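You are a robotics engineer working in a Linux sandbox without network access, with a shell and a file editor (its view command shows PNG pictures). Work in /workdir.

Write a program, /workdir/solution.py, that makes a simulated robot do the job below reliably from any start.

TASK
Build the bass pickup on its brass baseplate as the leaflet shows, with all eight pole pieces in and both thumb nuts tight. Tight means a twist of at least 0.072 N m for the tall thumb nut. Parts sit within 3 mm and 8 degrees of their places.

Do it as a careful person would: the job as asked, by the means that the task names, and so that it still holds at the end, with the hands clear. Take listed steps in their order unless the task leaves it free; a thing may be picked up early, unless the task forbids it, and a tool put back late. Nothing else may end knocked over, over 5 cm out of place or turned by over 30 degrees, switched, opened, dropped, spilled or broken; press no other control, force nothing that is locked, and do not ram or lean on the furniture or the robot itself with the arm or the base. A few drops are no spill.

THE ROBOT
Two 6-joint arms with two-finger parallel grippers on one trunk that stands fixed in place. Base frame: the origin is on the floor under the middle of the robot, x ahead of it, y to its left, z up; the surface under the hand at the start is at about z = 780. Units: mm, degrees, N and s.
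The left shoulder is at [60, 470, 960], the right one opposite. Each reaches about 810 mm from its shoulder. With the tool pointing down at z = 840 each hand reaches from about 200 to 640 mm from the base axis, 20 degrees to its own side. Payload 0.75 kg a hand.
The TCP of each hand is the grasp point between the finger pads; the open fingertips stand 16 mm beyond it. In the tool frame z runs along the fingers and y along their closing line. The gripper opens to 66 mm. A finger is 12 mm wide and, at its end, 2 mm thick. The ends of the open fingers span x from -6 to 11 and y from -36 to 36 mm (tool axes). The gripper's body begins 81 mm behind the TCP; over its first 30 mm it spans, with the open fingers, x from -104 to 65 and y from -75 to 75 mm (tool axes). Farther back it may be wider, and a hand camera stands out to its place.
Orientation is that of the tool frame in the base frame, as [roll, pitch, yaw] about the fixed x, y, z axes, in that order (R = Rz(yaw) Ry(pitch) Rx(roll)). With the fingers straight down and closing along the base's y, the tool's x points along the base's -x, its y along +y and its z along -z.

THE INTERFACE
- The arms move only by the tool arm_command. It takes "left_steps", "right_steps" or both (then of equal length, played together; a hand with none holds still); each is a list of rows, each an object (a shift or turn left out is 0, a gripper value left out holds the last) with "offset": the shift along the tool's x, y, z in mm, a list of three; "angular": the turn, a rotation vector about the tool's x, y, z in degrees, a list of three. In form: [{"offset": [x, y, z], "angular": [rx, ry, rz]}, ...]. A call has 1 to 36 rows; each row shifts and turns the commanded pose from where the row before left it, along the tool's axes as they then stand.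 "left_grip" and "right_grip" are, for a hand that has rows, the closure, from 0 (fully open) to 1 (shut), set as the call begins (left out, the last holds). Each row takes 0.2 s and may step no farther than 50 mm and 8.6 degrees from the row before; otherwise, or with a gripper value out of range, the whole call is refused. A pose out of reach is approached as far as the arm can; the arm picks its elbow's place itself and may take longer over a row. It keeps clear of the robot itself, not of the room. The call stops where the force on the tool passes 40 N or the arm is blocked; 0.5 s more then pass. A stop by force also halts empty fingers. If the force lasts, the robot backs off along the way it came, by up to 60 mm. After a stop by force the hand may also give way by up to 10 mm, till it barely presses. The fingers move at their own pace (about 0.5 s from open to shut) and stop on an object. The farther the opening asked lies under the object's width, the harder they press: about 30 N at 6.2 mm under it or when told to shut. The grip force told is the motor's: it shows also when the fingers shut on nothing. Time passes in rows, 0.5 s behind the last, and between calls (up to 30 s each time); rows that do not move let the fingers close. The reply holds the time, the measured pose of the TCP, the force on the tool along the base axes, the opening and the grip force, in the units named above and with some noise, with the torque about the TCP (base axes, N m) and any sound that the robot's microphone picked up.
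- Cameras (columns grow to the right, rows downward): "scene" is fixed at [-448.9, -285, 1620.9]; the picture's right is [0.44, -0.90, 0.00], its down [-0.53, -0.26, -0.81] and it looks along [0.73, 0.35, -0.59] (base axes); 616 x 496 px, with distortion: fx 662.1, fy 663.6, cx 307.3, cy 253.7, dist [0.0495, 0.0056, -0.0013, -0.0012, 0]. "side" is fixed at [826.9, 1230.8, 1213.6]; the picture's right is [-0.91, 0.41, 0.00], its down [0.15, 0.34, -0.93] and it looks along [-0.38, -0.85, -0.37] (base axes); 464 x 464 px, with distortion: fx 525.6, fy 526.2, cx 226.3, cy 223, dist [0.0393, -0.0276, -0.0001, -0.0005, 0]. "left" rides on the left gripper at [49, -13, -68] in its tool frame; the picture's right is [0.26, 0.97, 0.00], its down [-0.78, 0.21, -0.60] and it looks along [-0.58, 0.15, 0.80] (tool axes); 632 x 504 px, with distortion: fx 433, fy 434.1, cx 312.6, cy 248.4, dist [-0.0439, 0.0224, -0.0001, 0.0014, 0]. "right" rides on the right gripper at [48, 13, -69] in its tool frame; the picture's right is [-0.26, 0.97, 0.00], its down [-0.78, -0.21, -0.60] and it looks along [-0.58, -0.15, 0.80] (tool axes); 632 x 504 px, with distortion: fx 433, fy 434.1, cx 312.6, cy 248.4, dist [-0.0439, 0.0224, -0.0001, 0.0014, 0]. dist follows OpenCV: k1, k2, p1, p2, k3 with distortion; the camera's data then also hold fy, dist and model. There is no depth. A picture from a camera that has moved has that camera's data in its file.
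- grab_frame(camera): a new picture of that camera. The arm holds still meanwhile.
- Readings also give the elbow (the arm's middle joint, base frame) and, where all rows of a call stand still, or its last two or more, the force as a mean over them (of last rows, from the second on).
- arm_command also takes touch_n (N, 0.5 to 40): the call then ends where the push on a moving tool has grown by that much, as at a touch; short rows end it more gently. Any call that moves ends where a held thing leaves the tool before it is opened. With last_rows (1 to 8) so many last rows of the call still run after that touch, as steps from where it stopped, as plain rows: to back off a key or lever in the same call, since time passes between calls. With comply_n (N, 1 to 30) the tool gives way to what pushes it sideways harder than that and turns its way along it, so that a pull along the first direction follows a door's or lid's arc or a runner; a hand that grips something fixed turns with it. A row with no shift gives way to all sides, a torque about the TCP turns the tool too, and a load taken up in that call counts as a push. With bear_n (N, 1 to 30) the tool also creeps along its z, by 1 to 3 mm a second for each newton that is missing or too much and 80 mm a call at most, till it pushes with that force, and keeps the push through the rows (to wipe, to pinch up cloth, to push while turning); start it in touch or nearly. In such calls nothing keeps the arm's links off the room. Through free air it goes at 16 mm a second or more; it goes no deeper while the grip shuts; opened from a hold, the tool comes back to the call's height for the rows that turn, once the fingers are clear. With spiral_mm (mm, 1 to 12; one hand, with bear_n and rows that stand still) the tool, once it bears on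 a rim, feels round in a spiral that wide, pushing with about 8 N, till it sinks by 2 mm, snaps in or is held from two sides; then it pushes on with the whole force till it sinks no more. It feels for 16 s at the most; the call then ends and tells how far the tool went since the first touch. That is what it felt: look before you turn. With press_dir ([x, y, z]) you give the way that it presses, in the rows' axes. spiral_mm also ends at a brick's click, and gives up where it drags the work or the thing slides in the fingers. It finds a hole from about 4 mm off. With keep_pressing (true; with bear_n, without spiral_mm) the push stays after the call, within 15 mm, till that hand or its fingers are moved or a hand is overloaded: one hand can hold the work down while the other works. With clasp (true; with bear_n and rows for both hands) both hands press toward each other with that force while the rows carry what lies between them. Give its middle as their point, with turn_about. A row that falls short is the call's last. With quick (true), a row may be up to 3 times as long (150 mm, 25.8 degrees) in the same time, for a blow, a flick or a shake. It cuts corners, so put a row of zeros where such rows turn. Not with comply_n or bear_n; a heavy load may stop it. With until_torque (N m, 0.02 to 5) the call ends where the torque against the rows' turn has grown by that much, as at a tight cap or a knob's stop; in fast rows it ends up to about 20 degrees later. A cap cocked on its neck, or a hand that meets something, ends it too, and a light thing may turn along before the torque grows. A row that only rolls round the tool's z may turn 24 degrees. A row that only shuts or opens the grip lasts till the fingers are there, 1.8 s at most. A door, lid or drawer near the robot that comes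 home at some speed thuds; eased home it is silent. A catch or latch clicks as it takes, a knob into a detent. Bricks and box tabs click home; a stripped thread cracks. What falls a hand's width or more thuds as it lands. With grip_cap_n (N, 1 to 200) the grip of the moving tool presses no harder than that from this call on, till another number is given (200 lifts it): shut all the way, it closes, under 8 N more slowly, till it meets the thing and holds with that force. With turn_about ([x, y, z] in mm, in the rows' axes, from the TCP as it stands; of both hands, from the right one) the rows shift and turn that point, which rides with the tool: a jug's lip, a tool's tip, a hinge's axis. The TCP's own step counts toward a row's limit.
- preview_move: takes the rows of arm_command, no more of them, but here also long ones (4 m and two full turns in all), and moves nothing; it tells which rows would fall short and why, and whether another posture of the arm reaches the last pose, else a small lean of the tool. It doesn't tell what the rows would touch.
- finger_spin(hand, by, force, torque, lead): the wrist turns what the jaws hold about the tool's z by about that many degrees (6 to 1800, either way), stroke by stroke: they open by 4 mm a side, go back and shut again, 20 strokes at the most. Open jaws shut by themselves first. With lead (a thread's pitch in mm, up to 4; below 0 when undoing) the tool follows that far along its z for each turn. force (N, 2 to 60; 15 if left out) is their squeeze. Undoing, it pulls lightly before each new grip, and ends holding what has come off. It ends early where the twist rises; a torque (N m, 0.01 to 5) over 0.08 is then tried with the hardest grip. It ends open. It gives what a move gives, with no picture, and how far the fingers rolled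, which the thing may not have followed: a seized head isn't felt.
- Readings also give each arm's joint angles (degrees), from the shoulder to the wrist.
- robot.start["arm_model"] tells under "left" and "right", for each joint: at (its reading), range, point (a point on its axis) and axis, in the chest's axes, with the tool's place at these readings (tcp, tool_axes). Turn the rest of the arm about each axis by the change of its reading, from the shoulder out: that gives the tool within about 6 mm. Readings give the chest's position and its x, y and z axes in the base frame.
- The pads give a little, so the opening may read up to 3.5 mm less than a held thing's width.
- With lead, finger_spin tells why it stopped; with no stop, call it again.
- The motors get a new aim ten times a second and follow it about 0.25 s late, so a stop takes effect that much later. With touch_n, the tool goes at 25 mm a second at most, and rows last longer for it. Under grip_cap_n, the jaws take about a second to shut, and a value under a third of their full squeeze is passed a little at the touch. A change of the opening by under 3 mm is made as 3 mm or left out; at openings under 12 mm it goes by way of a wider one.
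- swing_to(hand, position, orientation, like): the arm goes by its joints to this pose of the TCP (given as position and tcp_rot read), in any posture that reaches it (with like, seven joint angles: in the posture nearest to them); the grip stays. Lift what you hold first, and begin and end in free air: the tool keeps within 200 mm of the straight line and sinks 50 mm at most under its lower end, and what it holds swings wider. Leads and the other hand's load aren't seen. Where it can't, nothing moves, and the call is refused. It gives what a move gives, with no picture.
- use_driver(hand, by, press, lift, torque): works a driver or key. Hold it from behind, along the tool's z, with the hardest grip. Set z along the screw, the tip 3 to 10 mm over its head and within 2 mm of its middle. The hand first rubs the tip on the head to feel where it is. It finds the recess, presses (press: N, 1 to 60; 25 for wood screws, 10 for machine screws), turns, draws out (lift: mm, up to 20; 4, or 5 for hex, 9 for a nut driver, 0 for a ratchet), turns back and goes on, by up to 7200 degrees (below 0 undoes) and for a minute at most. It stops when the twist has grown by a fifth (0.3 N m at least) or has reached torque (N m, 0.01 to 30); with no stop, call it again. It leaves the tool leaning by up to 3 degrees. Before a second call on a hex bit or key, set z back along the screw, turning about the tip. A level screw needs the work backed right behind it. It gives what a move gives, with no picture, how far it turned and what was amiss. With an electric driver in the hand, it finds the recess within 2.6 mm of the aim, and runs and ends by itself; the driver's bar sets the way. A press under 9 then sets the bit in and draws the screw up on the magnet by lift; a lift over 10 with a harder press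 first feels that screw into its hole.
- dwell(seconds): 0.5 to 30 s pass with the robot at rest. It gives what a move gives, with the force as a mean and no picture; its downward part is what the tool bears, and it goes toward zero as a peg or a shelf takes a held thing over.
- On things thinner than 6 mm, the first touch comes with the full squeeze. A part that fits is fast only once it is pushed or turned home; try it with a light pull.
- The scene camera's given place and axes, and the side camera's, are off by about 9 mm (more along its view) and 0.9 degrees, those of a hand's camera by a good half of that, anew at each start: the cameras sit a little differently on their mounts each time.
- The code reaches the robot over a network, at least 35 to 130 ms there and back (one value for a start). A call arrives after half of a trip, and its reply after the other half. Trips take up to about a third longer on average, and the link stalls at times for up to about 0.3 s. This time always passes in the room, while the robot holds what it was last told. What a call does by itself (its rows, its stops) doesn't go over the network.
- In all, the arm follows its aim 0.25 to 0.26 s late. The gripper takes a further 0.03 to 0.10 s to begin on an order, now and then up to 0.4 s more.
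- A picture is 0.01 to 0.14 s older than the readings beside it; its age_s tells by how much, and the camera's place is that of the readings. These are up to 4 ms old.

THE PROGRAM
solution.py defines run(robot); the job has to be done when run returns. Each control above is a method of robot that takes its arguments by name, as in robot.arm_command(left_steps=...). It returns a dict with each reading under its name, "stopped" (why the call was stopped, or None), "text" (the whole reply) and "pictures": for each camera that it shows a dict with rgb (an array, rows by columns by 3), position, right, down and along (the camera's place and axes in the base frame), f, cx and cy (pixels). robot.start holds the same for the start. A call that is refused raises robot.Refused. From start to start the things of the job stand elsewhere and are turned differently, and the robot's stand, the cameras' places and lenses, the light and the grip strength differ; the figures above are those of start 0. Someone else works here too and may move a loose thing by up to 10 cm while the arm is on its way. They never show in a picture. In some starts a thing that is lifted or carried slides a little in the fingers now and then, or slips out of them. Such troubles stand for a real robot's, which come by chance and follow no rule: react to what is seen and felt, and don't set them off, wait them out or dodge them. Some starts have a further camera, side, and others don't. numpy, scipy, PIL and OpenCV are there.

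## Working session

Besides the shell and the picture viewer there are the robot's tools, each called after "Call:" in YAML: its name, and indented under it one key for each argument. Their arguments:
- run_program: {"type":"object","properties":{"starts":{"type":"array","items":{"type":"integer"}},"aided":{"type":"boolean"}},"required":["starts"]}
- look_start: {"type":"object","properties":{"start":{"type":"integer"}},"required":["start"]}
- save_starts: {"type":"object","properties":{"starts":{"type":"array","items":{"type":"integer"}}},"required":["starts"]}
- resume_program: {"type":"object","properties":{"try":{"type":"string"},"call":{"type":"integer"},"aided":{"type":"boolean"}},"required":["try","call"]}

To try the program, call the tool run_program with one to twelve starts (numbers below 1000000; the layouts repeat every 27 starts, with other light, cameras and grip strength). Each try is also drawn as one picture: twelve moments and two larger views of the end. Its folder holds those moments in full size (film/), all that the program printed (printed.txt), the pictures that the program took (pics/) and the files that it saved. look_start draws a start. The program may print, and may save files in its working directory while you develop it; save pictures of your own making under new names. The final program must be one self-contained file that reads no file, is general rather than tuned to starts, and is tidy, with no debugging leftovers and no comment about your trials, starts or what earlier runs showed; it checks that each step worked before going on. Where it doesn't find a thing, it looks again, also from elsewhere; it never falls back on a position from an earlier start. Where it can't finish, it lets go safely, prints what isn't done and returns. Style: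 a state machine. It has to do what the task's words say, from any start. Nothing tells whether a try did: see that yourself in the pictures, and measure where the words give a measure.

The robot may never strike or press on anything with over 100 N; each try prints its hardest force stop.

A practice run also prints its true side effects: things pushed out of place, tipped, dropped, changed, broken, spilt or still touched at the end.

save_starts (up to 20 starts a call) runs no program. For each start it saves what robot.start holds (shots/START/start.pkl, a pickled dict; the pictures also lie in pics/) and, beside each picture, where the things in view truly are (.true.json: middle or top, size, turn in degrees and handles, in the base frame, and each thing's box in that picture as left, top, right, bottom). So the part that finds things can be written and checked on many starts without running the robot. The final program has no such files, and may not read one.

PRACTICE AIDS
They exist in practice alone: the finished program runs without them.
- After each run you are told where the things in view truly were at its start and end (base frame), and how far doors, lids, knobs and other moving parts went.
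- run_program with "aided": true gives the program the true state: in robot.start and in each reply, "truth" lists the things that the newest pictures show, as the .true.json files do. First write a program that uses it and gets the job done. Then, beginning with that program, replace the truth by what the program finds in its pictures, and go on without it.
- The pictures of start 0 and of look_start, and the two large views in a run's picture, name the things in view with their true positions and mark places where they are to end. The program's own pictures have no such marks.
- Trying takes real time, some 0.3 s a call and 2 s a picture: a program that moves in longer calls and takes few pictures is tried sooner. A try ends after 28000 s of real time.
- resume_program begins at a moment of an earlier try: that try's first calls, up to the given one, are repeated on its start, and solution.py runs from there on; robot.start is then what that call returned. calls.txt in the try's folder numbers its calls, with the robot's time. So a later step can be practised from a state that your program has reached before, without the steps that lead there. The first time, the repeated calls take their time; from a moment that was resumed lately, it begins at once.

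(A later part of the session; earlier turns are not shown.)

```bash
cd /workdir; cat src/5_room.py src/6_parts.py
```

```text
# ---------------------------------------------------------------- keeping clear

def box(x0, x1, y0, y1, z0, z1):
    return Hull([(x, y, z) for x in (x0, x1) for y in (y0, y1) for z in (z0, z1)])


def wedge(side, y0, y1):
    return Hull([(x, y, z) for x, z in side for y in (y0, y1)])


# The furniture round the bench: table, flight case, guitar, leaflet and its stand, valves, plug.
FURNITURE = Shape(1.0)
FURNITURE.hulls = [
    box(-180, 700, -900, 900, 700, TABLE_Z), box(127.5, 700, -149, 900, 700, 877.5), box(165, 700, -75, 900, 700, 938),
    wedge([(-142, 780), (-12, 1055), (62, 1055), (-100, 780)], 299, 800), wedge([(-100, 780), (40, 1020), (90, 780)], 360, 800),
    box(125, 180, -400, -345, 700, 872), box(136, 220, -275, -220, 700, 795)]
ZONE = (-168.0, 124.0, -304.0, 298.0)
SAFE = 12.0


def skin(corners, pitch):
    """Points over the faces of a solid with eight corners, listed like those of a box."""
    c = np.reshape(corners, (2, 2, 2, 3)).astype(float)
    ticks = [np.linspace(0, 1, 2 + int(np.linalg.norm(np.diff(c, axis=k), axis=-1).max() / pitch)) for k in range(3)]
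    points = np.einsum("ia,jb,kc,abcd->ijkd", *[np.c_[1 - t, t] for t in ticks], c)
    outer = np.ones(points.shape[:3], bool)
    outer[1:-1, 1:-1, 1:-1] = False
    return points[outer]


def balls(points, radius):
    return np.c_[points, np.full(len(points), float(radius))]


def finger_balls():
    """One finger as balls (centre and radius), closer together near its tip."""
    tip, root = FINGER[:4] + np.outer([0, 1.3, 0, 1.3], Y), FINGER[4:]
    return np.vstack([balls(skin([tip + a * (root - tip), tip + b * (root - tip)], pitch), radius)
                      for a, b, pitch, radius in ((0, 0.1, 2.2, 0.3), (0.14, 0.3, 3.5, 0.5), (0.4, 1, 10, 3))] +
                     [balls(skin(KNUCKLE, 20), 4)])


FINGER_BALLS = finger_balls()
BODY_BALLS = np.vstack([balls(skin(box(*extent).corners, pitch), radius) for extent, pitch, radius in (
    ((-23, 23, -75, 75, -120, -81), 14, 3), ((-104, -40, -23, 23, -140, -97), 14, 3),
    ((23, 64, -24, 24, -90, -59), 14, 3), ((-24, 24, -32, 32, -200, -120), 24, 6))])


def hand_balls(gap):
    finger = FINGER_BALLS + [0, gap / 2, 0, 0]
    return np.vstack([finger, finger * [1, -1, 1, 1], BODY_BALLS])


HAND_CORNERS = hand_balls(10)[ConvexHull(hand_balls(10)[:, :3]).vertices, :3]


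def moved(T, cloud):
    return np.concatenate([carry(T, cloud[:, :3]), np.broadcast_to(cloud[:, 3:], T.shape[:-2] + (len(cloud), 1))], -1).reshape(-1, 4)


class Room:
    """The solids that a hand has to keep clear of."""

    def __init__(self, hulls):
        self.hulls = hulls
        self.low, self.high = np.array([h.low for h in hulls]), np.array([h.high for h in hulls])

    def clearance(self, cloud, enough=SAFE):
        """The smallest distance between the balls and the solids, up to enough."""
        low, high = cloud[:, :3] - cloud[:, 3:], cloud[:, :3] + cloud[:, 3:]
        for k in np.flatnonzero(((self.low < high.max(0) + enough) & (self.high > low.min(0) - enough)).all(1)):
            near = cloud[low[:, 2] < self.high[k, 2] + enough]
            near = near[(np.abs(near[:, :2] - (self.low[k, :2] + self.high[k, :2]) / 2) - near[:, 3:]
                         < (self.high[k, :2] - self.low[k, :2]) / 2 + enough).all(1)]
            if len(near):
                enough = min(enough, (self.hulls[k].distance(near[:, :3]) - near[:, 3]).min())
        return enough

    def arm_clearance(self, arm, q, cloud, enough=SAFE):
        """The same for a forearm and for balls that ride on its tool, at one or more postures."""
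        elbow, wrist, _ = links(np.atleast_2d(q) + arm.errors[:6])
        forearm = carry(arm.base(), np.linspace(elbow, wrist, 8).reshape(-1, 3))
        return self.clearance(np.vstack([moved(arm.tool(q), cloud), balls(forearm, 48)]), enough)

    def route(self, arm, goal, cloud, rng):
        """Joint angles from where the arm is to the goal, raised and bent as far as it takes to keep clear."""
        ends = np.array([arm.q, goal])
        needed = min(self.arm_clearance(arm, ends, cloud, 2 * SAFE) - 3, 2 * SAFE - 3)
        detours = [np.outer([rise, rise], -np.eye(6)[1]) for rise in (0, 2, 4, 7, 11, 16, 22, 30)]
        detours += [rng.normal(-np.eye(6)[1], [0.6, 0.6, 1, 1, 1, 0], (2, 6)) * size for size in np.linspace(4, 25, 120)]
        for detour in detours:
            corners = [arm.q, *np.clip(ends + detour, np.minimum(LOWEST, ends), np.maximum(HIGHEST, ends)), goal]
            legs = [np.linspace(a, b, 2 + int(np.abs(b - a).max() / 3))[1:] for a, b in zip(corners, corners[1:])]
            if all(self.arm_clearance(arm, legs[k], cloud, needed) >= needed for k in (0, 2, 1)):
                return np.vstack([arm.q, *legs])
        raise Setback(f"the {arm.hand} arm has no free way")


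def grid(region, pitch):
    x0, x1, y0, y1 = region
    x, y = np.meshgrid(*[np.linspace(a, b, 1 + int(round((b - a) / pitch))) for a, b in ((x0, x1), (y0, y1))])
    return np.c_[x.ravel(), y.ravel()]


def around(point, reach):
    """The part of the work zone near a point."""
    return (max(ZONE[0], point[0] - reach), min(ZONE[1], point[0] + reach),
            max(ZONE[2], point[1] - reach), min(ZONE[3], point[1] + reach))


def viewpoints(arms, room, region, distance, rng):
    """A few postures of the arms from which each spot of the region is seen twice.

    An arm that is not calibrated yet also gets postures that tell its errors apart.
    """
    size = max(region[1] - region[0], region[3] - region[2])
    spots = at_height(grid(region, np.clip(size / 8, 2, 20)), 800)
    cloud, options = hand_balls(FULL_GAP), []
    for arm in arms:
        n = 3000
        R = turn(Z, rng.uniform(-180, 180, n)) @ DOWN @ turn(X, rng.uniform(-15, 15, n)) @ turn(Y, rng.uniform(-5, 35, n))
        aim = arm.mount[:3, 3] + np.outer(distance * rng.uniform(0.8, 1.15, n), arm.mount[:3, :3] @ unit(Z - 0.15 * Y))
        postures = arm.joints(pose(R, spots[rng.integers(len(spots), size=n)] - (R @ aim[..., None])[..., 0]))
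        for q in postures[within_limits(postures, 6)][:160]:
            if room.arm_clearance(arm, q, cloud, 25) >= 25:
                view = arm.foresee(q)
                sharp = np.clip(2.6 - 1.4 * np.linalg.norm(spots - view.eye, axis=1) / distance, 0, 1)
                steep = np.clip((58 - angle(view.eye - spots, Z)) / 15, 0, 1)
                J = slopes(lambda errors: arm.cameras(q, errors), arm.errors) / np.repeat([1.0, 0.2], 3)[:, None]
                options.append((arm, q, view.sees(spots, [(FURNITURE, np.eye(4))], 3) * sharp * steep, J.T @ J))
    needs, known, chosen = np.full(len(spots), 2.0), {arm: np.linalg.inv(arm.covariance) for arm in arms}, []

    def gain(option):
        arm, _, seen, information = option
        learned = np.linalg.slogdet(known[arm] + information)[1] - np.linalg.slogdet(known[arm])[1]
        return (np.minimum(needs, seen) * needs).mean() + 0.02 * max(learned - 4, 0)

    while options and len(chosen) < 16:
        best = max(range(len(options)), key=lambda k: gain(options[k]))
        if gain(options[best]) < 0.012:
            break
        arm, q, seen, information = options.pop(best)
        needs, known[arm] = np.maximum(needs - seen, 0), known[arm] + information
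        chosen.append((arm, q))
    return chosen


# ---------------------------------------------------------------- parts and where they lie

UPRIGHT, ON_SIDE, ON_HEAD = np.eye(3), turn(X, 90), turn(X, 180)


def hold(rotation, point, width, cost, fits=True):
    """A way to hold a part: the tool's pose in the part's frame, with the fingertips at a point."""
    return pose(rotation @ DOWN, point - rotation @ DOWN @ PINCH), width, cost, fits


def flat_holds(width, lowest, offsets, cost=0.0, side=UPRIGHT):
    """Holds across two flat faces, the fingers reaching down to a height, upright or leaning along the faces."""
    return [hold(side @ turn(Y, lean), side @ [offset, 0, lowest + TIP_WIDTH / 2 * abs(np.sin(np.radians(lean)))], width,
                 cost + (lean / 30) ** 2 + abs(offset) / 25, side is UPRIGHT)
            for lean in (0, -8, 8, -16, 16, -24, 24, -32, 32) for offset in offsets]


def side_holds(width, height):
    """Holds for a flat part that lies on its side."""
    return [(shift(z=height / 2) @ T, *rest) for T, *rest in flat_holds(height, max(width / 2 - 7, 0), [0], side=ON_SIDE)]


def round_holds(radius, height, grips, steepest):
    """Holds across a turned part at (angle to its axis, height, depth past the axis), and by its two ends."""
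    across = [hold(turn(Y, sign * lean), np.array([-sign * max(past - TIP_WIDTH / 2 * abs(np.cos(np.radians(lean))), 0), 0, z]),
                   2 * radius, 0.6 * min(lean / 50, 1) + 0.4 * max(3 - past, 0), lean <= steepest)
              for lean, z, past in grips for sign in ((1, -1) if lean % 180 else (1,))]
    return across + [hold(ON_SIDE @ turn(Z, flip), np.array([0, 3, height / 2]), height, 1.5, False) for flip in (0, 180)]


class Kind:
    """A sort of part. Its frame has its origin in the middle of its underside when it is fitted.

    rests are the ways it can lie, each with the span of turns about the vertical that differ.
    It first meets the work at entry above its seat, and may be let go at up to drop above it.
    """

    def __init__(self, name, shape, pitch, rests, holds, seats, entry, drop, span=0.0):
        self.name, self.shape, self.pitch, self.rests, self.entry, self.drop = name, shape, pitch, rests, entry, drop
        self.seats = [pose(turn(Z, 90), seat) for seat in seats]
        self.keys = np.outer([-span, span], X)
        self.middle = Z * shape.corners[:, 2].max() / 2
        self.radius = np.linalg.norm(shape.corners - self.middle, axis=1).max()
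        self.round = len(shape.patches) > 0
        self.balls = balls(np.unique(shape.table[:, :3] // 3, axis=0) * 3 + 1.5, 1.5)
        spins = turn(Z, np.arange(0, 360, 10 if self.round else 180))
        spins = np.vstack([spins, ON_HEAD @ spins]) if rests[-1][1] == 180 and self.round else spins
        self.symmetries = pose(spins, self.middle - spins @ self.middle)
        self.holds, self.widths, self.costs, self.fits = map(np.array, zip(*holds))

    def centre(self, T):
        return carry(T, self.middle[None])[..., 0, :]

    def nearest(self, T, other):
        """Of the poses that look the same as T, the one most like another."""
        poses = T @ self.symmetries
        T = poses[np.linalg.norm(difference(poses, other)[:, 3:], axis=1).argmin()]
        return pose(aligning(other[:3, 2], T[:3, 2]) @ other[:3, :3], T[:3, 3]) if self.round else T

    def resting(self, rest, states):
        """Poses for states (x, y, turn, height of the ground), tilted where they overhang the board's edge."""
        corners = (self.shape.corners - self.middle) @ rest.T
        height = -corners[:, 2].min()
        foot = corners[corners[:, 2] < 0.3 - height]
        foot = foot[np.unique((foot[:, :2] @ circle(1, n=12).T).argmax(0))]
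        R, centres = turn(Z, states[:, 2]), states[:, [0, 1, 3]] + height * Z
        beyond = np.maximum(states[:, [0, 0, 1, 1]] * [-1, 1, -1, 1] - np.multiply(BOARD, [-1, 1, -1, 1]), 0)
        out, over = np.array([-X, X, -Y, Y])[beyond.argmax(1)], beyond.max(1)
        extent = (np.einsum("ni,nij->nj", out, R) @ foot.T).max(1)
        leaning = np.flatnonzero((states[:, 3] == TABLE_Z) & (extent > np.maximum(over, 8)))
        tilts = np.arcsin(np.minimum((BOARD_Z - TABLE_Z) / (over + extent)[leaning], 0.7))
        tilt = Rotation.from_rotvec(np.cross(Z, out[leaning]) * tilts[:, None]).as_matrix()
        R[leaning] = tilt @ R[leaning]
        centres[leaning, 2] = BOARD_Z - over[leaning] * np.tan(tilts) + height / np.cos(tilts)
        return pose(R @ rest, centres - R @ rest @ self.middle)


MAGNET = Kind("magnet", magnet_shape(), 4, [(UPRIGHT, 180), (ON_SIDE, 180)],
              flat_holds(12, 2.8, (0, -12, 12)) + side_holds(12, MAGNET_H),
              [(x, 0, PLATE_Z) for x in ROWS], entry=14, drop=1.5, span=20)
COIL = Kind("coil", coil_shape(), 5, [(UPRIGHT, 180), (ON_SIDE, 180)],
            flat_holds(22, 6, (0, -15, 15)) + flat_holds(22, 9.5, (0, -15, 15), 0.3) + side_holds(22, COIL_H),
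            [(x, 0, PLATE_Z + MAGNET_H) for x in ROWS], entry=7, drop=4.5, span=PIN_Y)
POLE = Kind("pole piece", pole_shape(), 3, [(UPRIGHT, 0), (ON_SIDE, 180)],
            round_holds(POLE_R, POLE_H, [(0, 12, 3.5), (10, 12.5, 3.5), (20, 13, 3.5), (30, 13, 3.5), (40, 13, 3.5), (45, 13, 3.5),
                                         (50, 13, 3.5), (55, 13, 3.5), (65, 11, 3.5), (78, 10, 3.5), (90, 10, 3.5), (90, 10, 1.5)], 55),
            [(x, y, PLATE_Z + MAGNET_H) for x in ROWS for y in HOLES], entry=13, drop=6)
COVER = Kind("cover", cover_shape(), 6, [(UPRIGHT, 180)], flat_holds(52, 10, (0, -15, 15)), [(0, 0, PLATE_Z)], entry=14, drop=0, span=STUD_Y)
NUT = Kind("thumb nut", nut_shape(), 4, [(UPRIGHT, 0), (ON_HEAD, 0), (ON_SIDE, 360)],
           round_holds(NUT_R, NUT_H, [(0, 15, 5), (6, 15, 5), (12, 15, 5)] + [(lean, 13, 5) for lean in (
               25, 38, 44, 50, 56, 72, 90, 108, 124, 130, 136, 142, 160, 180)], 12),
           [(0, y, PLATE_Z + EAR_H) for y in (-STUD_Y, STUD_Y)], entry=11, drop=11)
ORDER = (MAGNET, COIL, POLE, COVER, NUT)
GROUNDS = [(BOARD, BOARD_Z), (BLOCK, 799), ((-115, -40, 161, 209), 798), (FRAME, PLATE_Z + 1)]


class Part:
    """A part, its pose on the bench and, once it is fitted, its seat."""

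    def __init__(self, kind, T):
        self.kind, self.T, self.seat = kind, T, None

    @property
    def centre(self):
        return self.kind.centre(self.T)

    def distance(self, point):
        return min(hull.distance(carry(inverse(self.T), point[None])[0]) for hull in self.kind.shape.hulls)

    def hulls(self):
        """Its solids on the bench, a little larger while it is loose."""
        return [Hull(carry(self.T, hull.corners), 1.5 * (self.seat is None)) for hull in self.kind.shape.hulls]


def occluders(parts):
    return [(FURNITURE, np.eye(4))] + [(part.kind.shape, part.T) for part in parts]


def level(T):
    """Whether one of the axes of a pose is vertical."""
    return np.abs(T[2, :3]).max() > np.cos(np.radians(2.5))


def fit_part(views, kind, T, parts, reaches, give=3.0):
    """Fits a resting part: free to slide and turn, and to rise and tilt only if it is not level."""
    centre = kind.centre(T)
    prior = spread(np.eye(4), [give, give, 0.1 if level(T) else 0.3], [0.05, 0.05, 2] if level(T) else [0.7, 0.7, 2])
    views = [view for view in views if view.within(view.project(centre), -kind.radius * view.focal[0] / view.depth(centre))]
    near = [part for part in parts if np.linalg.norm(part.centre - centre) < part.kind.radius + kind.radius + 40]
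    return fit_pose(views, kind.shape, T, prior, reaches, occluders(near) + [(BENCH, np.eye(4))], pivot=centre)


class Clues:
    """The edges of a picture that neither the bench nor a known part explains, without the lens's distortion."""

    def __init__(self, view, parts):
        self.view = copy.copy(view)
        self.K = np.array([[view.focal[0], 0, view.centre[0]], [0, view.focal[1], view.centre[1]], Z])
        self.view.image, self.view.lens = cv2.undistort(view.image, self.K, view.lens), np.zeros(5)
        view, self.edges = self.view, self.view.thin_edges()
        self.blind = view.silhouette(view.fingers, view.T @ inverse(view.mount), 3)
        self.blind[:3] = self.blind[-3:] = self.blind[:, :3] = self.blind[:, -3:] = True
        trace = view.trace(BENCH, np.eye(4), exact=False)
        along = trace.normals[:, ::-1] * [-1, 1] * (0.6 * trace.lengths * view.focal[0] / view.depth(trace.points))[:, None]
        strokes = np.round(np.stack([trace.pixels - along, trace.pixels + along], 1)).astype(np.int32)
        for b in range(BINS):
            mask = cv2.polylines(np.zeros(self.edges.shape, np.uint8), list(strokes[(trace.bins() - b + 1) % BINS < 3]), False, 1, 3)
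            self.edges[(mask > 0) & (self.edges == b)] = -1
        self.distances = np.array([np.minimum(8 * cv2.distanceTransform(
            ((self.edges < 0) | ((self.edges - b + 1) % BINS > 2)).astype(np.uint8), cv2.DIST_L2, 3), 254) for b in range(BINS)], np.uint8)
        grey = cv2.morphologyEx(np.exp(-((warm(view.image) - 0.025) / 0.06) ** 2), cv2.MORPH_OPEN, np.ones((3, 3)))
        self.gleam = cv2.morphologyEx(grey, cv2.MORPH_TOPHAT, np.ones((int(26 * view.focal[0] / (view.eye[2] - 810)) | 1,) * 2))
        self.explain(parts)

    def explain(self, parts):
        for part in parts:
            self.blind |= self.view.silhouette(part.kind.shape.hulls, part.T, 3)
        self.edges[self.blind], self.distances[:, self.blind] = -1, 255

    def shine(self, patches, poses):
        """For each pose, how much grey there is where steel would mirror the room, and how much there could be."""
        points, normals = carry(poses, patches[:, :3]), patches[:, 3:6] @ np.swapaxes(poses[:, :3, :3], 1, 2)
        sight = unit(self.view.eye - points)
        facing = np.einsum("nsi,nsi->ns", sight, normals)
        skyward = np.clip(5 * (2 * facing * normals[..., 2] - sight[..., 2]), -0.4, 1)
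        u, v = np.moveaxis(np.clip(self.view.project(points) + 0.5, 0, np.array(self.edges.shape[::-1]) - 1).astype(int), -1, 0)
        weights = skyward * np.maximum(facing, 0) * patches[:, 6] * ~self.blind[v, u]
        return np.array([(weights * self.gleam[v, u]).sum(1), np.maximum(weights, 0).sum(1)])

    def busy(self, points, radius):
        """How much edge there is round each point, in radii; nan where the point is not seen."""
        sums, pixels = cv2.integral((self.edges >= 0).astype(np.uint8)), self.view.project(points)
        size = radius * self.view.focal[0] / np.maximum(self.view.depth(points), 30)
        (u0, v0), (u1, v1) = (np.clip(pixels + s * size[:, None], 0, self.edges.shape[::-1]).astype(int).T for s in (-1, 1))
        u, v = np.clip(pixels, 0, np.array(self.edges.shape[::-1]) - 1).astype(int).T
        seen = self.view.within(pixels, -size[:, None] / 2) & (~self.blind[v, u] | (radius > 20))
        return np.where(seen, (sums[v1, u1] - sums[v0, u1] - sums[v1, u0] + sums[v0, u0]) / size, np.nan)

    def support(self, rows, poses, tolerance):
        """For each pose, the samples that lie on an edge less a share of all that should."""
        eyes = np.einsum("ni,nij->nj", self.view.eye - poses[:, :3, 3], poses[:, :3, :3])
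        M, rows = (self.K @ inverse(self.view.T)[:3] @ poses).astype(np.float32), rows.T.astype(np.float32)
        first, second = (eyes[:, None].astype(np.float32) @ rows[k:k + 3] > (rows[:3] * rows[k:k + 3]).sum(0) for k in (6, 9))
        shown = ((first != second) | (first & (rows[16] == 0)))[:, 0]
        (x, y, z), (dx, dy, dz) = np.swapaxes(M[..., :3] @ rows[:3] + M[..., 3:], 0, 1), np.swapaxes(M[..., :3] @ rows[3:6], 0, 1)
        z, (height, width) = np.maximum(z, 30), self.edges.shape
        u, v = x / z, y / z
        bins = (np.arctan2(dx - u * dz, v * dz - dy) * np.float32(BINS / np.pi) + (BINS + 0.5)).astype(np.int32) % BINS
        u, v = np.clip(u + 0.5, 0, width - 1).astype(np.int32), np.clip(v + 0.5, 0, height - 1).astype(np.int32)
        distance = self.distances.take((bins * height + v) * width + u)
        hits = np.maximum(0.6 - (distance / (8 + np.float32(8 * tolerance * self.K[0, 0]) / z)) ** 2, -0.4)
        return (hits * (shown & (distance < 255))) @ rows[15]


def best_apart(states, scores, cell, each, count):
    """The best states, with no more than a few from each cell of the bench."""
    order = np.argsort(-scores)[:40 * count]
    taken, kept = {}, []
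    for k, key in zip(order, map(tuple, states[order, :2] // cell)):
        taken[key] = taken.get(key, 0) + 1
        if taken[key] <= each and scores[k] > 0:
            kept.append(k)
    return kept[:count]


def guesses(clues, kind, region, parts, count):
    """The resting poses in a region that the unexplained edges support most, best first."""
    table, patches = map(np.random.default_rng(0).permutation, (kind.shape.table[kind.shape.table[:, 17] > 0], kind.shape.patches))

    def scores(rest, states, samples, tolerance):
        total = np.zeros(len(states))
        for batch in np.array_split(np.arange(len(states)), 1 + len(states) * samples // 60000):
            poses = kind.resting(rest, states[batch])
            for clue in clues:
                near = clue.view.within(clue.view.project(poses[:, :3, 3]), -kind.radius)
                if near.any():
                    total[batch[near]] += clue.support(table[:samples], poses[near], tolerance) * max(len(table) / samples, 1)
                if near.any() and kind.round:
                    total[batch[near]] += [1, -0.4] @ clue.shine(patches[:samples], poses[near]) * max(len(patches) / samples, 1)
        return total

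    plane = grid(region, kind.pitch)
    tops = [max(part.hulls(), key=lambda hull: hull.high[2]) for part in parts if part.seat is not None and not part.kind.round]
    grounds = GROUNDS + [(np.c_[top.low, top.high].ravel(), top.high[2]) for top in tops]
    spots = np.vstack([at_height(plane[~inside(BOARD, plane, -2)], TABLE_Z)] + [at_height(plane[inside(b, plane)], z) for b, z in grounds])
    busy = np.array([clue.busy(spots + kind.middle, kind.radius) for clue in clues])
    spots = spots[np.nansum(busy, 0) > 1.6 * np.isfinite(busy).sum(0)]
    found, turn_pitch = [], min(np.degrees(1.5 * kind.pitch / kind.radius), 20)
    for rest, span in kind.rests:
        turns = np.arange(0, max(span, 1), turn_pitch)
        states = np.insert(np.repeat(spots, len(turns), 0), 2, np.tile(turns, len(spots)), 1)
        moves = np.unique((np.indices((3, 3, 3, 1)).reshape(4, -1).T - 1) * [kind.pitch, kind.pitch, turn_pitch * bool(span), 0], axis=0)
        note("states", kind.name, len(spots), len(states))  #dev
        if len(states) > 8000:
            states = states[np.argsort(-scores(rest, states, 50 if kind.round else 20, kind.pitch))[:8000]]
        states = states[best_apart(states, scores(rest, states, 130, 0.8 * kind.pitch), kind.radius, 6, 40 + 20 * count)]
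        if len(states):
            for fraction in (0.5, 0.25):
                tried = states[:, None] + fraction * moves
                values = scores(rest, tried.reshape(-1, 4), 200, 0.8 * fraction * kind.pitch).reshape(len(states), -1)
                states, values = tried[np.arange(len(states)), values.argmax(1)], values.max(1)
            found += zip(values, kind.resting(rest, states))
    chosen = []
    for value, T in sorted(found, key=lambda f: -f[0]):
        rivals = [other for other in chosen if np.linalg.norm(kind.centre(T) - kind.centre(other)) < 12]
        if value > 0 and len(rivals) < 3 and all(angle(other[:3, 2], T[:3, 2]) > 30 for other in rivals):
            chosen.append(T)
    return chosen[:6 + 3 * count]


def find_parts(views, wanted, region, parts):
    """New parts in a region; wanted tells how many of each kind at the most."""
    clues, found = [Clues(view, parts) for view in views], []
    for kind in (COVER, COIL, MAGNET, NUT, POLE):
        if not wanted.get(kind):
            continue
        rated, new = [], []
        for T in guesses(clues, kind, region, parts, wanted[kind]):
            fit = fit_part(views, kind, T, parts + found, (3, 2, 2) if kind.round else (6, 4, 2))
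            grey, steel = sum(clue.shine(kind.shape.patches, fit.T[None])[:, 0] for clue in clues)
            sure = fit.share > 0.4 and steel > 20 and grey > 0.45 * steel if kind.round else fit.share > 0.68 and fit.seen > 60
            note("candidate", kind.name, kind.centre(fit.T), fit.T[:3, 2], fit.seen, fit.share, grey / (steel + 1e-6), steel)  #dev
            if sure:
                rated.append((fit.merit + grey - 0.4 * steel, Part(kind, fit.T)))
        for _, part in sorted(rated, key=lambda r: -r[0]):
            if len(new) < wanted[kind] and all(other.distance(part.centre) > 3 for other in parts + found + new):
                new.append(part)
        for clue in clues:
            clue.explain(new)
        found += new
    return found
```

```bash
cd /workdir; cat src/7_plan.py src/8_job.py; cat dev/dbg.py dev/x6.py build.sh
```

```text
# ---------------------------------------------------------------- planning

HOVER, STEP_COST, SWITCH_COST = 45.0, 4.0, 0.8
WAY_OUT = np.array([shift(z=-back) for back in (0, 5, 11, 20, 32, HOVER)])


def strain(arm, tools):
    """How awkward it is for an arm to work at each of these poses; inf where it cannot."""
    q = arm.joints(np.array([tools, tools @ WAY_OUT[-1], shift(z=HOVER) @ tools]))
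    cost = (np.maximum(50 - q[..., 2], 0) / 12) ** 2 + (np.maximum(30 - q[..., 4], 0) / 12) ** 2 + (q[..., 3] / 80) ** 2 + (q[..., 5] / 190) ** 4
    return np.where(within_limits(q, 2).all(0), cost.mean(0) + (angle(tools[:, :3, 2], -Z) / 60) ** 2, np.inf)


class Grip:
    """A pose of the tool at a part, the opening it comes or goes with, and how far the part has to drop."""

    def __init__(self, tool, width, opening, drop, cost):
        self.tool, self.width, self.opening, self.drop, self.cost = tool, width, opening, drop, cost


def clear_grip(room, arm, tool, width, drops=(0,)):
    """The lowest and widest grip at which the hand keeps clear, or None."""
    def clear(drop, margin):
        q = arm.joints(shift(z=drop) @ tool @ WAY_OUT)
        return np.isfinite(q).all() and room.arm_clearance(arm, q, hand_balls(min(width + 2 * margin, FULL_GAP)), 0.2) >= 0.2

    if not clear(drops[-1], 2.4):
        return None
    drop = next(drop for drop in drops if clear(drop, 2.4))
    margin, cost = next(((use, cost) for test, use, cost in ((8, 6, 0), (5, 3.5, 0.4)) if clear(drop, test)), (2, 1))
    body = room.arm_clearance(arm, arm.joints(shift(z=drop) @ tool), BODY_BALLS, 8)
    return Grip(tool, width, min(width + 2 * margin, FULL_GAP), drop, cost + 0.2 * (drop - drops[0]) + (8 - body) / 6)


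class Site:
    """A pose at which a part is taken or put, and what each hold of each arm costs there.

    The costs are lower bounds until a hold has been checked against the room.
    """

    def __init__(self, kind, T, room, arms, part=None, seat=None):
        self.kind, self.T, self.room, self.arms, self.part, self.seat = kind, T, room, arms, part, seat
        self.drops = (0,) if seat is None else (kind.drop,) if kind is NUT else np.linspace(0, kind.drop, 1 + int(kind.drop / 0.7))
        self.tools = T @ kind.symmetries @ kind.holds[:, None]
        lowest = (self.tools[..., 2, :3] @ HAND_CORNERS.T).min(-1) + self.tools[..., 2, 3]
        possible = (lowest > carry(T, kind.shape.corners)[:, 2].min() - 6) & (kind.fits | (seat is None))[:, None]
        self.strains = np.full((len(arms), *possible.shape), np.inf)
        for strains, arm in zip(self.strains, arms):
            strains[possible] = strain(arm, self.tools[possible])
        self.costs, self.grips = self.strains.min(2), {}

    def check(self, a, h):
        strains, best, cost = self.strains[a, h], None, np.inf
        for s in np.argsort(strains):
            if strains[s] + 0.3 >= cost:
                break
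            grip = clear_grip(self.room, self.arms[a], self.tools[h, s], self.kind.widths[h], self.drops)
            if grip and strains[s] + grip.cost < cost:
                best, cost = grip, strains[s] + grip.cost
        self.grips[a, h], self.costs[a, h] = best, cost


def staging_poses(kind, room, rests, count):
    """Free places on the board where a part can be put down to be taken anew."""
    rng, poses = np.random.default_rng(0), []
    spots = rng.permutation(grid((BOARD[0] + 20, BOARD[1] - 20, BOARD[2] + 20, BOARD[3] - 20), 10))
    for k, (x, y) in enumerate(spots):
        T = kind.resting(rests[len(poses) % len(rests)], np.array([[x, y, 47.0 * k, BOARD_Z]]))[0]
        footprint = np.unique(carry(T, kind.balls[:, :3])[:, :2] // 4, axis=0) * 4 + 2
        if inside(BOARD, footprint, -8).all() and room.clearance(balls(at_height(footprint, BOARD_Z + 12), 0), 11.9) >= 11.9 \
                and not any(inside(ground, footprint, 10).any() for ground, _ in GROUNDS[1:]):
            poses.append(T)
        if len(poses) == count:
            break
    return poses


class Transfer:
    """One arm takes a part at one site and puts it at another."""

    def __init__(self, start, end, a, h, cost):
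        self.part, self.arm, self.seat, self.target, self.cost = start.part, start.arms[a], end.seat, end.T, cost
        self.take, self.put = start.grips[a, h], end.grips[a, h]


def first_transfer(sources, stages, goals, active):
    """The first step of the cheapest chain of transfers from a source by way of stages to a goal, or None."""
    sites, ends = sources + stages + goals, len(sources) + len(stages)
    if not sources or not goals:
        return None
    extra = sources[0].kind.costs + STEP_COST + SWITCH_COST * np.array([[arm is not active] for arm in sources[0].arms])
    costs = np.array([(site.costs + extra / 2).ravel() for site in sites])
    edges = (costs[:, None] + costs).min(2)
    for _ in range(1500):
        to_go = np.r_[np.full(ends, np.inf), np.zeros(len(goals))]
        for _ in range(3):
            to_go[len(sources):ends] = (edges[len(sources):ends] + to_go).min(1, initial=np.inf)
        totals = (edges[:len(sources)] + to_go).min(1)
        if np.isinf(totals.min()):
            return None
        chain, steps = [totals.argmin()], []
        while chain[-1] < ends:
            chain.append((edges[chain[-1]] + to_go).argmin())
            steps.append(np.unravel_index((costs[chain[-2]] + costs[chain[-1]]).argmin(), extra.shape))
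        unchecked = [(k, step) for i, step in enumerate(steps) for k in chain[i:i + 2] if step not in sites[k].grips]
        if not unchecked:
            note("plan", len(steps), round(totals.min(), 1))  #dev
            return Transfer(sites[chain[0]], sites[chain[1]], *steps[0], totals.min())
        k, step = unchecked[0]
        sites[k].check(*step)
        costs[k] = (sites[k].costs + extra / 2).ravel()
        edges[k] = edges[:, k] = (costs[k] + costs).min(1)
    return None


def plan(kind, parts, room_without, arms, active):
    """The next transfer that brings a loose part of this kind nearer to a free seat, or None."""
    def sites(chosen):
        return [Site(kind, part.T, room_without(part), arms, part) for part in chosen]

    room, loose = room_without(None), [part for part in parts if part.kind is kind and part.seat is None]
    on_side = [part for part in loose if not kind.round and part.T[2, 2] < 0.5]
    if on_side:
        tipped = [Site(kind, T, room, arms) for T in staging_poses(kind, room, [turn(X, 42)], 50)]
        return first_transfer(sites(on_side), [Site(kind, T, room, arms) for T in staging_poses(kind, room, [ON_SIDE], 30)], tipped, active)
    taken = [part.seat for part in parts if part.kind is kind]
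    sources, goals = sites(loose), [Site(kind, T, room, arms, seat=k) for k, T in enumerate(kind.seats) if k not in taken]
    transfer = first_transfer(sources, [], goals, active)
    if transfer is None or transfer.cost > 3 * STEP_COST:
        rests = [UPRIGHT, ON_SIDE, ON_SIDE, ON_SIDE] if kind.round else [UPRIGHT]
        stages = [Site(kind, T, room, arms) for T in staging_poses(kind, room, rests, 100)]
        transfer = first_transfer(sources, stages, goals, active)
    return transfer


# ---------------------------------------------------------------- the job

STAND_OFF = 16.0


class Job:
    """The state machine. Each state is a method that returns the next state, or None at the end."""

    def __init__(self, robot):
        self.robot, self.rng = robot, np.random.default_rng(1)
        origin, _ = find_bench([View(robot.start["pictures"][name]) for name in ("scene", "left", "right")])
        self.arms = [Arm(robot, hand, origin) for hand in ("left", "right")]
        self.platform = box(-700, 195 - origin[0], -900, 900, 700, 840)
        self.arm, self.parts, self.transfer, self.held = None, [], None, None

    # Getting about and looking.

    def room(self, without=None):
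        return Room(FURNITURE.hulls + BENCH.hulls + [self.platform] + [h for part in self.parts if part is not without for h in part.hulls()])

    def travel(self, arm, q, **options):
        if self.arm not in (arm, None):
            self.park(self.arm)
        self.arm, cloud, carried = arm, hand_balls(max(arm.gap, options.get("gap", 0))), None
        if self.held is not None:
            carried = self.transfer.part
            cloud = np.vstack([cloud, moved(self.held, carried.kind.balls)])
        if not within_limits(q):
            raise Setback(f"the {arm.hand} arm cannot reach its goal")
        arm.follow(self.room(carried).route(arm, q, cloud, self.rng), **options)

    def park(self, arm):
        self.arm = None
        self.travel(arm, np.r_[backward(pose(DOWN, (210, 0, 150)))[:5], arm.q[5]])
        self.arm = None

    def look(self):
        if self.held is not None:
            self.transfer.part.T = self.arm.tool() @ self.held
        return self.arm.look(occluders(self.parts))

    def tour(self, region, distance):
        """Pictures of a region from several sides."""
        stops, views = viewpoints(self.arms, self.room(), region, distance, self.rng), []
        for arm in sorted(self.arms, key=lambda a: a is not self.arm):
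            left = [q for who, q in stops if who is arm]
            while left:
                if arm.sightings:
                    k = np.argmin([np.abs(q - arm.q).max() for q in left])
                else:
                    k = np.argmax([len(arm.foresee(q).trace(BENCH, np.eye(4))) for q in left])
                self.travel(arm, left.pop(k), gap=FULL_GAP)
                views.append(self.look())
        return views

    def others(self, part):
        return [other for other in self.parts if other is not part]

    def missing(self):
        return {kind: len(kind.seats) - sum(part.kind is kind for part in self.parts) for kind in ORDER}

    def measure_held(self):
        """Looks at the part in the fingers and learns how it sits there."""
        shape, view = self.transfer.part.kind.shape, copy.copy(self.look())
        view.T = view.mount
        firm = fit_pose([view], shape, self.held, spread(np.eye(4), [0.5, 0.3, 0.5], [0.5, 0.4, 0.5]), (5, 3, 2), pivot=PINCH, margin=1.2)
        slid = fit_pose([view], shape, self.held, spread(np.eye(4), [3, 0.3, 3], [0.7, 10, 0.7]), (20, 12, 8, 5, 3, 2), pivot=PINCH, margin=1.2)
        fit = slid if slid.merit > firm.merit + 3 + 0.1 * firm.seen else firm
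        note("held", self.transfer.part.kind.name + " slid" * (fit is slid), self.held, fit, self.arm)  #dev
        self.held = fit.T

    def height(self):
        """How far the held part is above its target."""
        return self.transfer.part.kind.centre(self.arm.tool() @ self.held)[2] - self.transfer.part.kind.centre(self.transfer.aimed)[2]

    def lower(self, height):
        """Lowers the held part to a height, or until something holds it up."""
        start, sent = self.height(), 0
        while self.height() > height + 0.6:
            slack = 7 - (sent - (start - self.height()))
            if slack < 1.5:
                break
            step = np.clip(self.height() - height, 1.5, min(slack, 7))
            self.arm.glide(np.outer([0.6, 1], -step * Z))
            sent += step
            note("miss", f"down {self.height():.1f}", difference(self.arm.tool() @ self.held, self.transfer.aimed), self.arm)  #dev

    # The states.

    def survey(self):
        for arm in self.arms:
            rises = arm.q - np.outer(np.arange(40), np.eye(6)[1])
            arm.follow(rises[:2 + np.argmax(arm.tool(rises)[:, 2, 3] > 1100)])
        self.park(self.arms[1])
        views = self.tour(ZONE, 270)
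        for arm in self.arms:
            arm.find_fingers([view for view in views if view.arm is arm])
        for view in views:
            view.arm.locate(view, BENCH, occluders([]))
        note("keep", "survey", [slim(v) for v in views])  #dev
        self.parts = find_parts(views, self.missing(), ZONE, [])
        return self.choose

    def choose(self):
        for kind in ORDER:
            if sum(part.kind is kind and part.seat is not None for part in self.parts) < len(kind.seats):
                self.transfer = plan(kind, self.parts, self.room, self.arms, self.arm)
                if self.transfer is None:
                    print("no plan for", kind.name)
                    return None
                return self.approach
        return None

    def approach(self):
        part, arm, take = self.transfer.part, self.transfer.arm, self.transfer.take
        self.travel(arm, arm.joints(take.tool @ shift(z=-HOVER)), gap=take.opening)
        fit = fit_part([self.look()], part.kind, part.T, self.others(part), (8, 5, 3, 2))
        note("seen", part, fit)  #dev
        take.tool, part.T = fit.T @ inverse(part.T) @ take.tool, fit.T
        return self.take

    def take(self):
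        part, arm, take = self.transfer.part, self.arm, self.transfer.take
        way = take.tool[:3, 2]
        arm.home(take.tool @ shift(z=-STAND_OFF), way, 1.0, tries=2)
        for back in (8, 3, 0):
            arm.advance(take.tool @ shift(z=-back), way)
        note("miss", "take", difference(arm.tool() @ shift(*PINCH), take.tool @ shift(*PINCH)), arm)  #dev
        arm.grip(0)
        planned = inverse(take.tool) @ part.T
        slip = difference(shift(*PINCH), inverse(arm.tool()) @ take.tool @ shift(*PINCH)) * [1, 0, 1, 0, 1, 0]
        self.held = nudge(shift(*PINCH), slip) @ shift(*-PINCH) @ planned
        arm.glide(np.outer([3, 10, 22, 36, HOVER], Z))
        self.transfer.aimed = self.transfer.put.tool @ planned
        self.measure_held()
        return self.carry

    def carry(self):
        kind, arm = self.transfer.part.kind, self.arm
        self.travel(arm, arm.joints(shift(z=HOVER + 5) @ self.transfer.aimed @ inverse(self.held)), pace=30)
        self.measure_held()
        return self.put

    def put(self):
        part, arm, put, seat = self.transfer.part, self.arm, self.transfer.put, self.transfer.seat
        kind, target = part.kind, self.transfer.aimed
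        entry = kind.entry if seat is not None else 0
        for attempt in range(3):
            points = carry(self.held @ inverse(target) @ self.transfer.target, kind.keys)
            wrong = np.zeros(3) if attempt or seat is None else self.wrong(kind)  #dev
            arm.home(shift(*wrong) @ shift(z=entry + 2.5) @ target @ inverse(self.held), -Z, 0.55 if seat is not None else 2, points, target[:3, 3] * [1, 1, 0] + 1e-3 * X)
            self.lower(max(entry - 4, 0))
            if seat is None or self.height() < entry - 2 or kind is NUT:
                break
            self.look()  #dev
            arm.feel(3, 6)
            note("miss", f"felt {self.height():.1f}", difference(self.arm.tool() @ self.held, self.transfer.aimed), self.arm)  #dev
            self.measure_held()
            if self.height() < entry - 2:
                break
            arm.glide(np.outer([5, 12, 20], Z))
            self.measure_held()
        if kind is NUT and seat is not None:
            return self.screw
        self.lower(put.drop)
        if self.height() > put.drop + 2:
            arm.feel(2, 6)
            note("miss", f"felt {self.height():.1f}", difference(self.arm.tool() @ self.held, self.transfer.aimed), self.arm)  #dev
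        self.look()  #dev
        return self.release

    def release(self):
        part, arm, put = self.transfer.part, self.arm, self.transfer.put
        arm.grip(put.opening)
        self.held, part.T, part.seat = None, self.transfer.target, self.transfer.seat
        arm.glide(np.outer([3, 10, 22, 36, HOVER], -arm.tool()[:3, 2]))
        return self.inspect

    def inspect(self):
        part = self.transfer.part
        fit = fit_part([self.look()], part.kind, part.T, self.others(part), (8, 5, 3, 2))
        note("seen", part, fit)  #dev
        if part.seat is None:
            part.T = fit.T
        return self.choose

# ---- dev overlay
import pickle, time, traceback, base64, zlib, io
np.set_printoptions(suppress=True, linewidth=220, precision=2)
LOG, TEXT, CALLS, T0, NOW = [], [], [0], time.time(), [0.0]
STARTS = {(384.5, 402.7, 1034.2): 0, (378.2, 174.0, 998.7): 1, (350.3, 408.3, 1103.3): 2, (335.7, 108.7, 998.5): 3, (364.7, 328.1, 1092.6): 4, (324.1, 264.6, 1128.6): 5, (322.2, 144.9, 1061.2): 6, (353.6, 363.4, 1064.6): 7, (273.5, 93.0, 1068.0): 8, (340.4, 92.3, 998.2): 9, (369.9, 193.3, 1027.2): 10, (369.8, 192.9, 998.6): 11, (325.0, 262.9, 1124.5): 12, (322.1, 145.0, 1037.5): 13, (345.3, 360.6, 1105.2): 14, (332.9, 346.5, 1104.3): 15, (260.5, 126.4, 1096.5): 16, (333.5, 115.8, 1024.0): 17, (316.3, 371.0, 1071.1): 18, (328.1, 131.0, 1047.3): 19, (308.6, 324.4, 1125.9): 20, (325.8, 135.7, 998.8): 21, (270.8, 101.2, 1075.1): 22, (332.8, 118.7, 1038.8): 23, (276.9, 84.1, 1080.5): 24, (395.6, 290.2, 1080.4): 25, (340.4, 241.7, 1067.8): 26, (367.2, 464.7, 1025.6): 27, (262.8, 120.3, 1071.3): 28, (360.5, 420.3, 1045.3): 29, (343.3, 79.2, 997.9): 30, (334.5, 250.0, 1079.1): 31, (413.6, 329.3, 1035.9): 32, (322.1, 144.5, 998.6): 33, (384.5, 372.3, 1073.9): 34, (339.6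, 94.4, 997.6): 35, (326.0, 135.6, 998.8): 36, (322.0, 145.2, 998.8): 37, (324.7, 138.5, 998.5): 38, (414.2, 355.7, 1077.4): 39}
def which(robot): return min(STARTS.items(), key=lambda kv: np.linalg.norm(np.array(kv[0]) - robot.start["left_position"]))[1]
class Counted:
    def __init__(self, robot): self._r, self.start, self.Refused = robot, robot.start, robot.Refused
    def __getattr__(self, name):
        def call(**kw):
            r = getattr(self._r, name)(**kw); CALLS[0] += 1; NOW[0] = r.get("time_s", NOW[0])
            if r.get("truth") and name == "grab_frame": LOG.append(("truth", CALLS[0], r["truth"]))
            if name not in ("arm_command", "grab_frame", "swing_to") or r.get("stopped") or "sound" in r.get("text", "") or set(kw) & {"bear_n", "until_torque", "touch_n"}:
                say(name, {k: v for k, v in kw.items() if "steps" not in k}, "->", " | ".join(l for l in r["text"].splitlines() if not l.startswith(("left_", "right_", "chest", "time_s", "truth")))[:500])
            return r
        return call
def say(*a):
    TEXT.append(f"[{CALLS[0]}] {NOW[0]:.0f}s " + " ".join(map(str, a)))
def slim(view):
    return dict(call=view.call, hand=view.arm.hand, T=view.T, mount=view.mount, q=view.q, gap=view.gap, focal=view.focal, centre=view.centre, lens=view.lens)
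def force(arm):
    r, h = arm.reply, arm.hand
    return f"F{np.array(r[h + '_wrist_force'])} gap {arm.gap} g {r[h + '_grip_force']}"
def note(what, *a):
    if what == "view":
        v = a[0]; v.call, v.gap = CALLS[0], v.arm.gap
        LOG.append(("view", CALLS[0], slim(v)))
        say(f"view {v.arm.hand} ok={a[1]} share={getattr(v,'share',-1):.2f} trim={difference(v.arm.cameras(v.q, v.arm.errors), v.T)}")
    elif what == "sent":
        arm = a[0]; LOG.append(("sent", CALLS[0], arm.hand, arm.aim, arm.q, arm.tool(), arm.gap, arm.reply[arm.hand + "_wrist_force"]))
    elif what == "move":
        arm, q, ways, pace = a; say(f"  move pace {pace} miss {difference(arm.tool(), arm.tool(q))}")
    elif what == "keep":
        LOG.append((a[0], CALLS[0]) + a[1:])
    elif what == "held":
        name, before, fit, arm = a; LOG.append(("held", CALLS[0], name, before, fit.T))
        say("held", name, difference(shift(*PINCH), fit.T @ inverse(before) @ shift(*PINCH)), f"{fit.share:.2f}/{fit.seen}", force(arm))
    elif what == "seen":
        part, fit = a; LOG.append(("seen", CALLS[0], part.kind.name, part.T, fit.T))
        say("seen", part.kind.name, part.centre, difference(part.T, fit.T), f"{fit.share:.2f}/{fit.seen}")
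    elif what == "miss":
        say(a[0], a[1], force(a[2]))
    elif what in ("candidate", "states"):
        pass
    else:
        say(what, *a)
def freeze(x):
    """Plain data for a job."""
    if isinstance(x, Counted): return ("@robot",)
    if isinstance(x, Kind): return ("@kind", ORDER.index(x))
    if isinstance(x, np.ndarray): return ("@image", x.shape) if x.size > 200000 else x.copy()
    if isinstance(x, dict): return ("@dict", [(freeze(k), freeze(v)) for k, v in x.items() if k not in ("truth", "pictures", "arm_model")])
    if isinstance(x, (list, tuple)): return ("@list", [freeze(v) for v in x], isinstance(x, tuple))
    if type(x).__name__ in ("Arm", "Part", "View", "Hull", "Grip", "Transfer", "Fit", "Job"):
        if id(x) in MEMO: return ("@ref", id(x))
        MEMO[id(x)] = x; return ("@obj", id(x), type(x).__name__, freeze(vars(x)))
    if callable(x): return ("@none",)
    return copy.deepcopy(x)
def thaw(x, robot):
    if not isinstance(x, tuple): return x
    if x[0] == "@robot": return robot
    if x[0] == "@none": return None
    if x[0] == "@kind": return ORDER[x[1]]
    if x[0] == "@image": return np.zeros(x[1], np.uint8)
    if x[0] == "@dict": return {thaw(k, robot): thaw(v, robot) for k, v in x[1]}
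    if x[0] == "@list": return (tuple if x[2] else list)([thaw(v, robot) for v in x[1]])
    if x[0] == "@ref": return MEMO[x[1]]
    o = MEMO[x[1]] = object.__new__(globals()[x[2]]); vars(o).update(thaw(x[3], robot)); return o
MEMO, SNAPS, RESUME = {}, {}, None
def snapshot(job, state):
    MEMO.clear(); SNAPS[CALLS[0], state.__name__] = zlib.compress(pickle.dumps(freeze(job)))
def begin(robot):
    if RESUME is None:
        job = Job(robot); return job, job.survey
    CALLS[0] = RESUME[0]; MEMO.clear(); job = thaw(pickle.loads(zlib.decompress(base64.b64decode(RESUME[2]))), robot)
    return job, getattr(job, RESUME[1])
def step(job, state):
    name = state.__name__; t = job.transfer
    say("==", name, *((t.part.kind.name, t.arm.hand, "seat", t.seat, "lean %.0f/%.0f" % (angle(t.take.tool[:3, 2], -Z), angle(t.put.tool[:3, 2], -Z)), "open %.1f/%.1f drop %.1f" % (t.take.opening, t.put.opening, t.put.drop)) if name == "approach" else ()))
    snapshot(job, state); return state()
def run(robot):
    try:
        experiment(Counted(robot))
    except Exception:
        print(traceback.format_exc()[-900:]); say(traceback.format_exc())
    pickle.dump(LOG, open("log.pkl", "wb")); pickle.dump(SNAPS, open("snaps.pkl", "wb")); open("log.txt", "w").write("\n".join(TEXT) + "\n")
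    print("calls", CALLS[0], "t %.0f" % NOW[0], "cpu %.0f" % time.process_time(), "wall %.0f" % (time.time() - T0))
def experiment(robot):
    s = which(robot); job, state = begin(robot)
    full = s in (5, 11, 12, 13, 18)
    def wrong(kind):
        size = {COIL: 1.8, POLE: 2.2, COVER: 1.5 * full}.get(kind, 0); a = job.rng.uniform(0, 360); say("WRONG", turn(Z, a) @ X * size); return turn(Z, a) @ X * size
    job.wrong = wrong
    def choose():
        for kind in (ORDER if full else (COVER, NUT)):
            if sum(p.kind is kind and p.seat is not None for p in job.parts) < (3 if kind is POLE else len(kind.seats)):
                job.transfer = plan(kind, job.parts, job.room, job.arms, job.arm)
                if job.transfer is None: say("no plan", kind.name); continue
                return job.approach
    def nuts():
        t = [t for t in LOG[::-1] if t[0] == "truth"][0][2]
        return [(np.array(x["centre"]) - job.arm.origin, x["yaw"], x["tilt"]) for x in t if "nut" in x["name"] and abs(x["centre"][0] - job.arm.origin[0]) < 15]
    def screw():
        arm = job.arm; job.measure_held(); say("nuts", nuts(), "height %.1f" % job.height())
        if job.height() > 10 and s % 2: arm.feel(2, 5); job.look(); say("nuts", nuts(), "height %.1f" % job.height())
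        part = job.transfer.part; part.T, part.seat, job.held = job.transfer.target, job.transfer.seat, None
        for k in range(7):
            arm.spin(by=(90, 180, 360, 720, 1080, 1800, 1800)[k], lead=0.8, torque=0.11, **({} if s % 3 else dict(force=25)))
            said = arm.reply["text"]
            job.look(); say("nuts", nuts(), "pinch", carry(arm.tool(), PINCH[None])[0], "q6 %.0f" % arm.q[5], force(arm))
            if k > 1 and ("twist" in said or "tight" in said) and "no stop" not in said: break
        arm.glide(np.outer([3, 10, 22, 36, HOVER], -arm.tool()[:3, 2]))
        return job.inspect
    job.choose, job.screw = choose, screw
    while state:
        state = step(job, state)
#!/bin/bash
# build.sh final | build.sh dev/experiment.py
cd /workdir
if [ "$1" = final ]; then cat src/*.py | grep -v '#dev$' > solution.py; else cat src/*.py dev/dbg.py "$@" > solution.py; fi
python -m py_compile solution.py && wc -l solution.py
```

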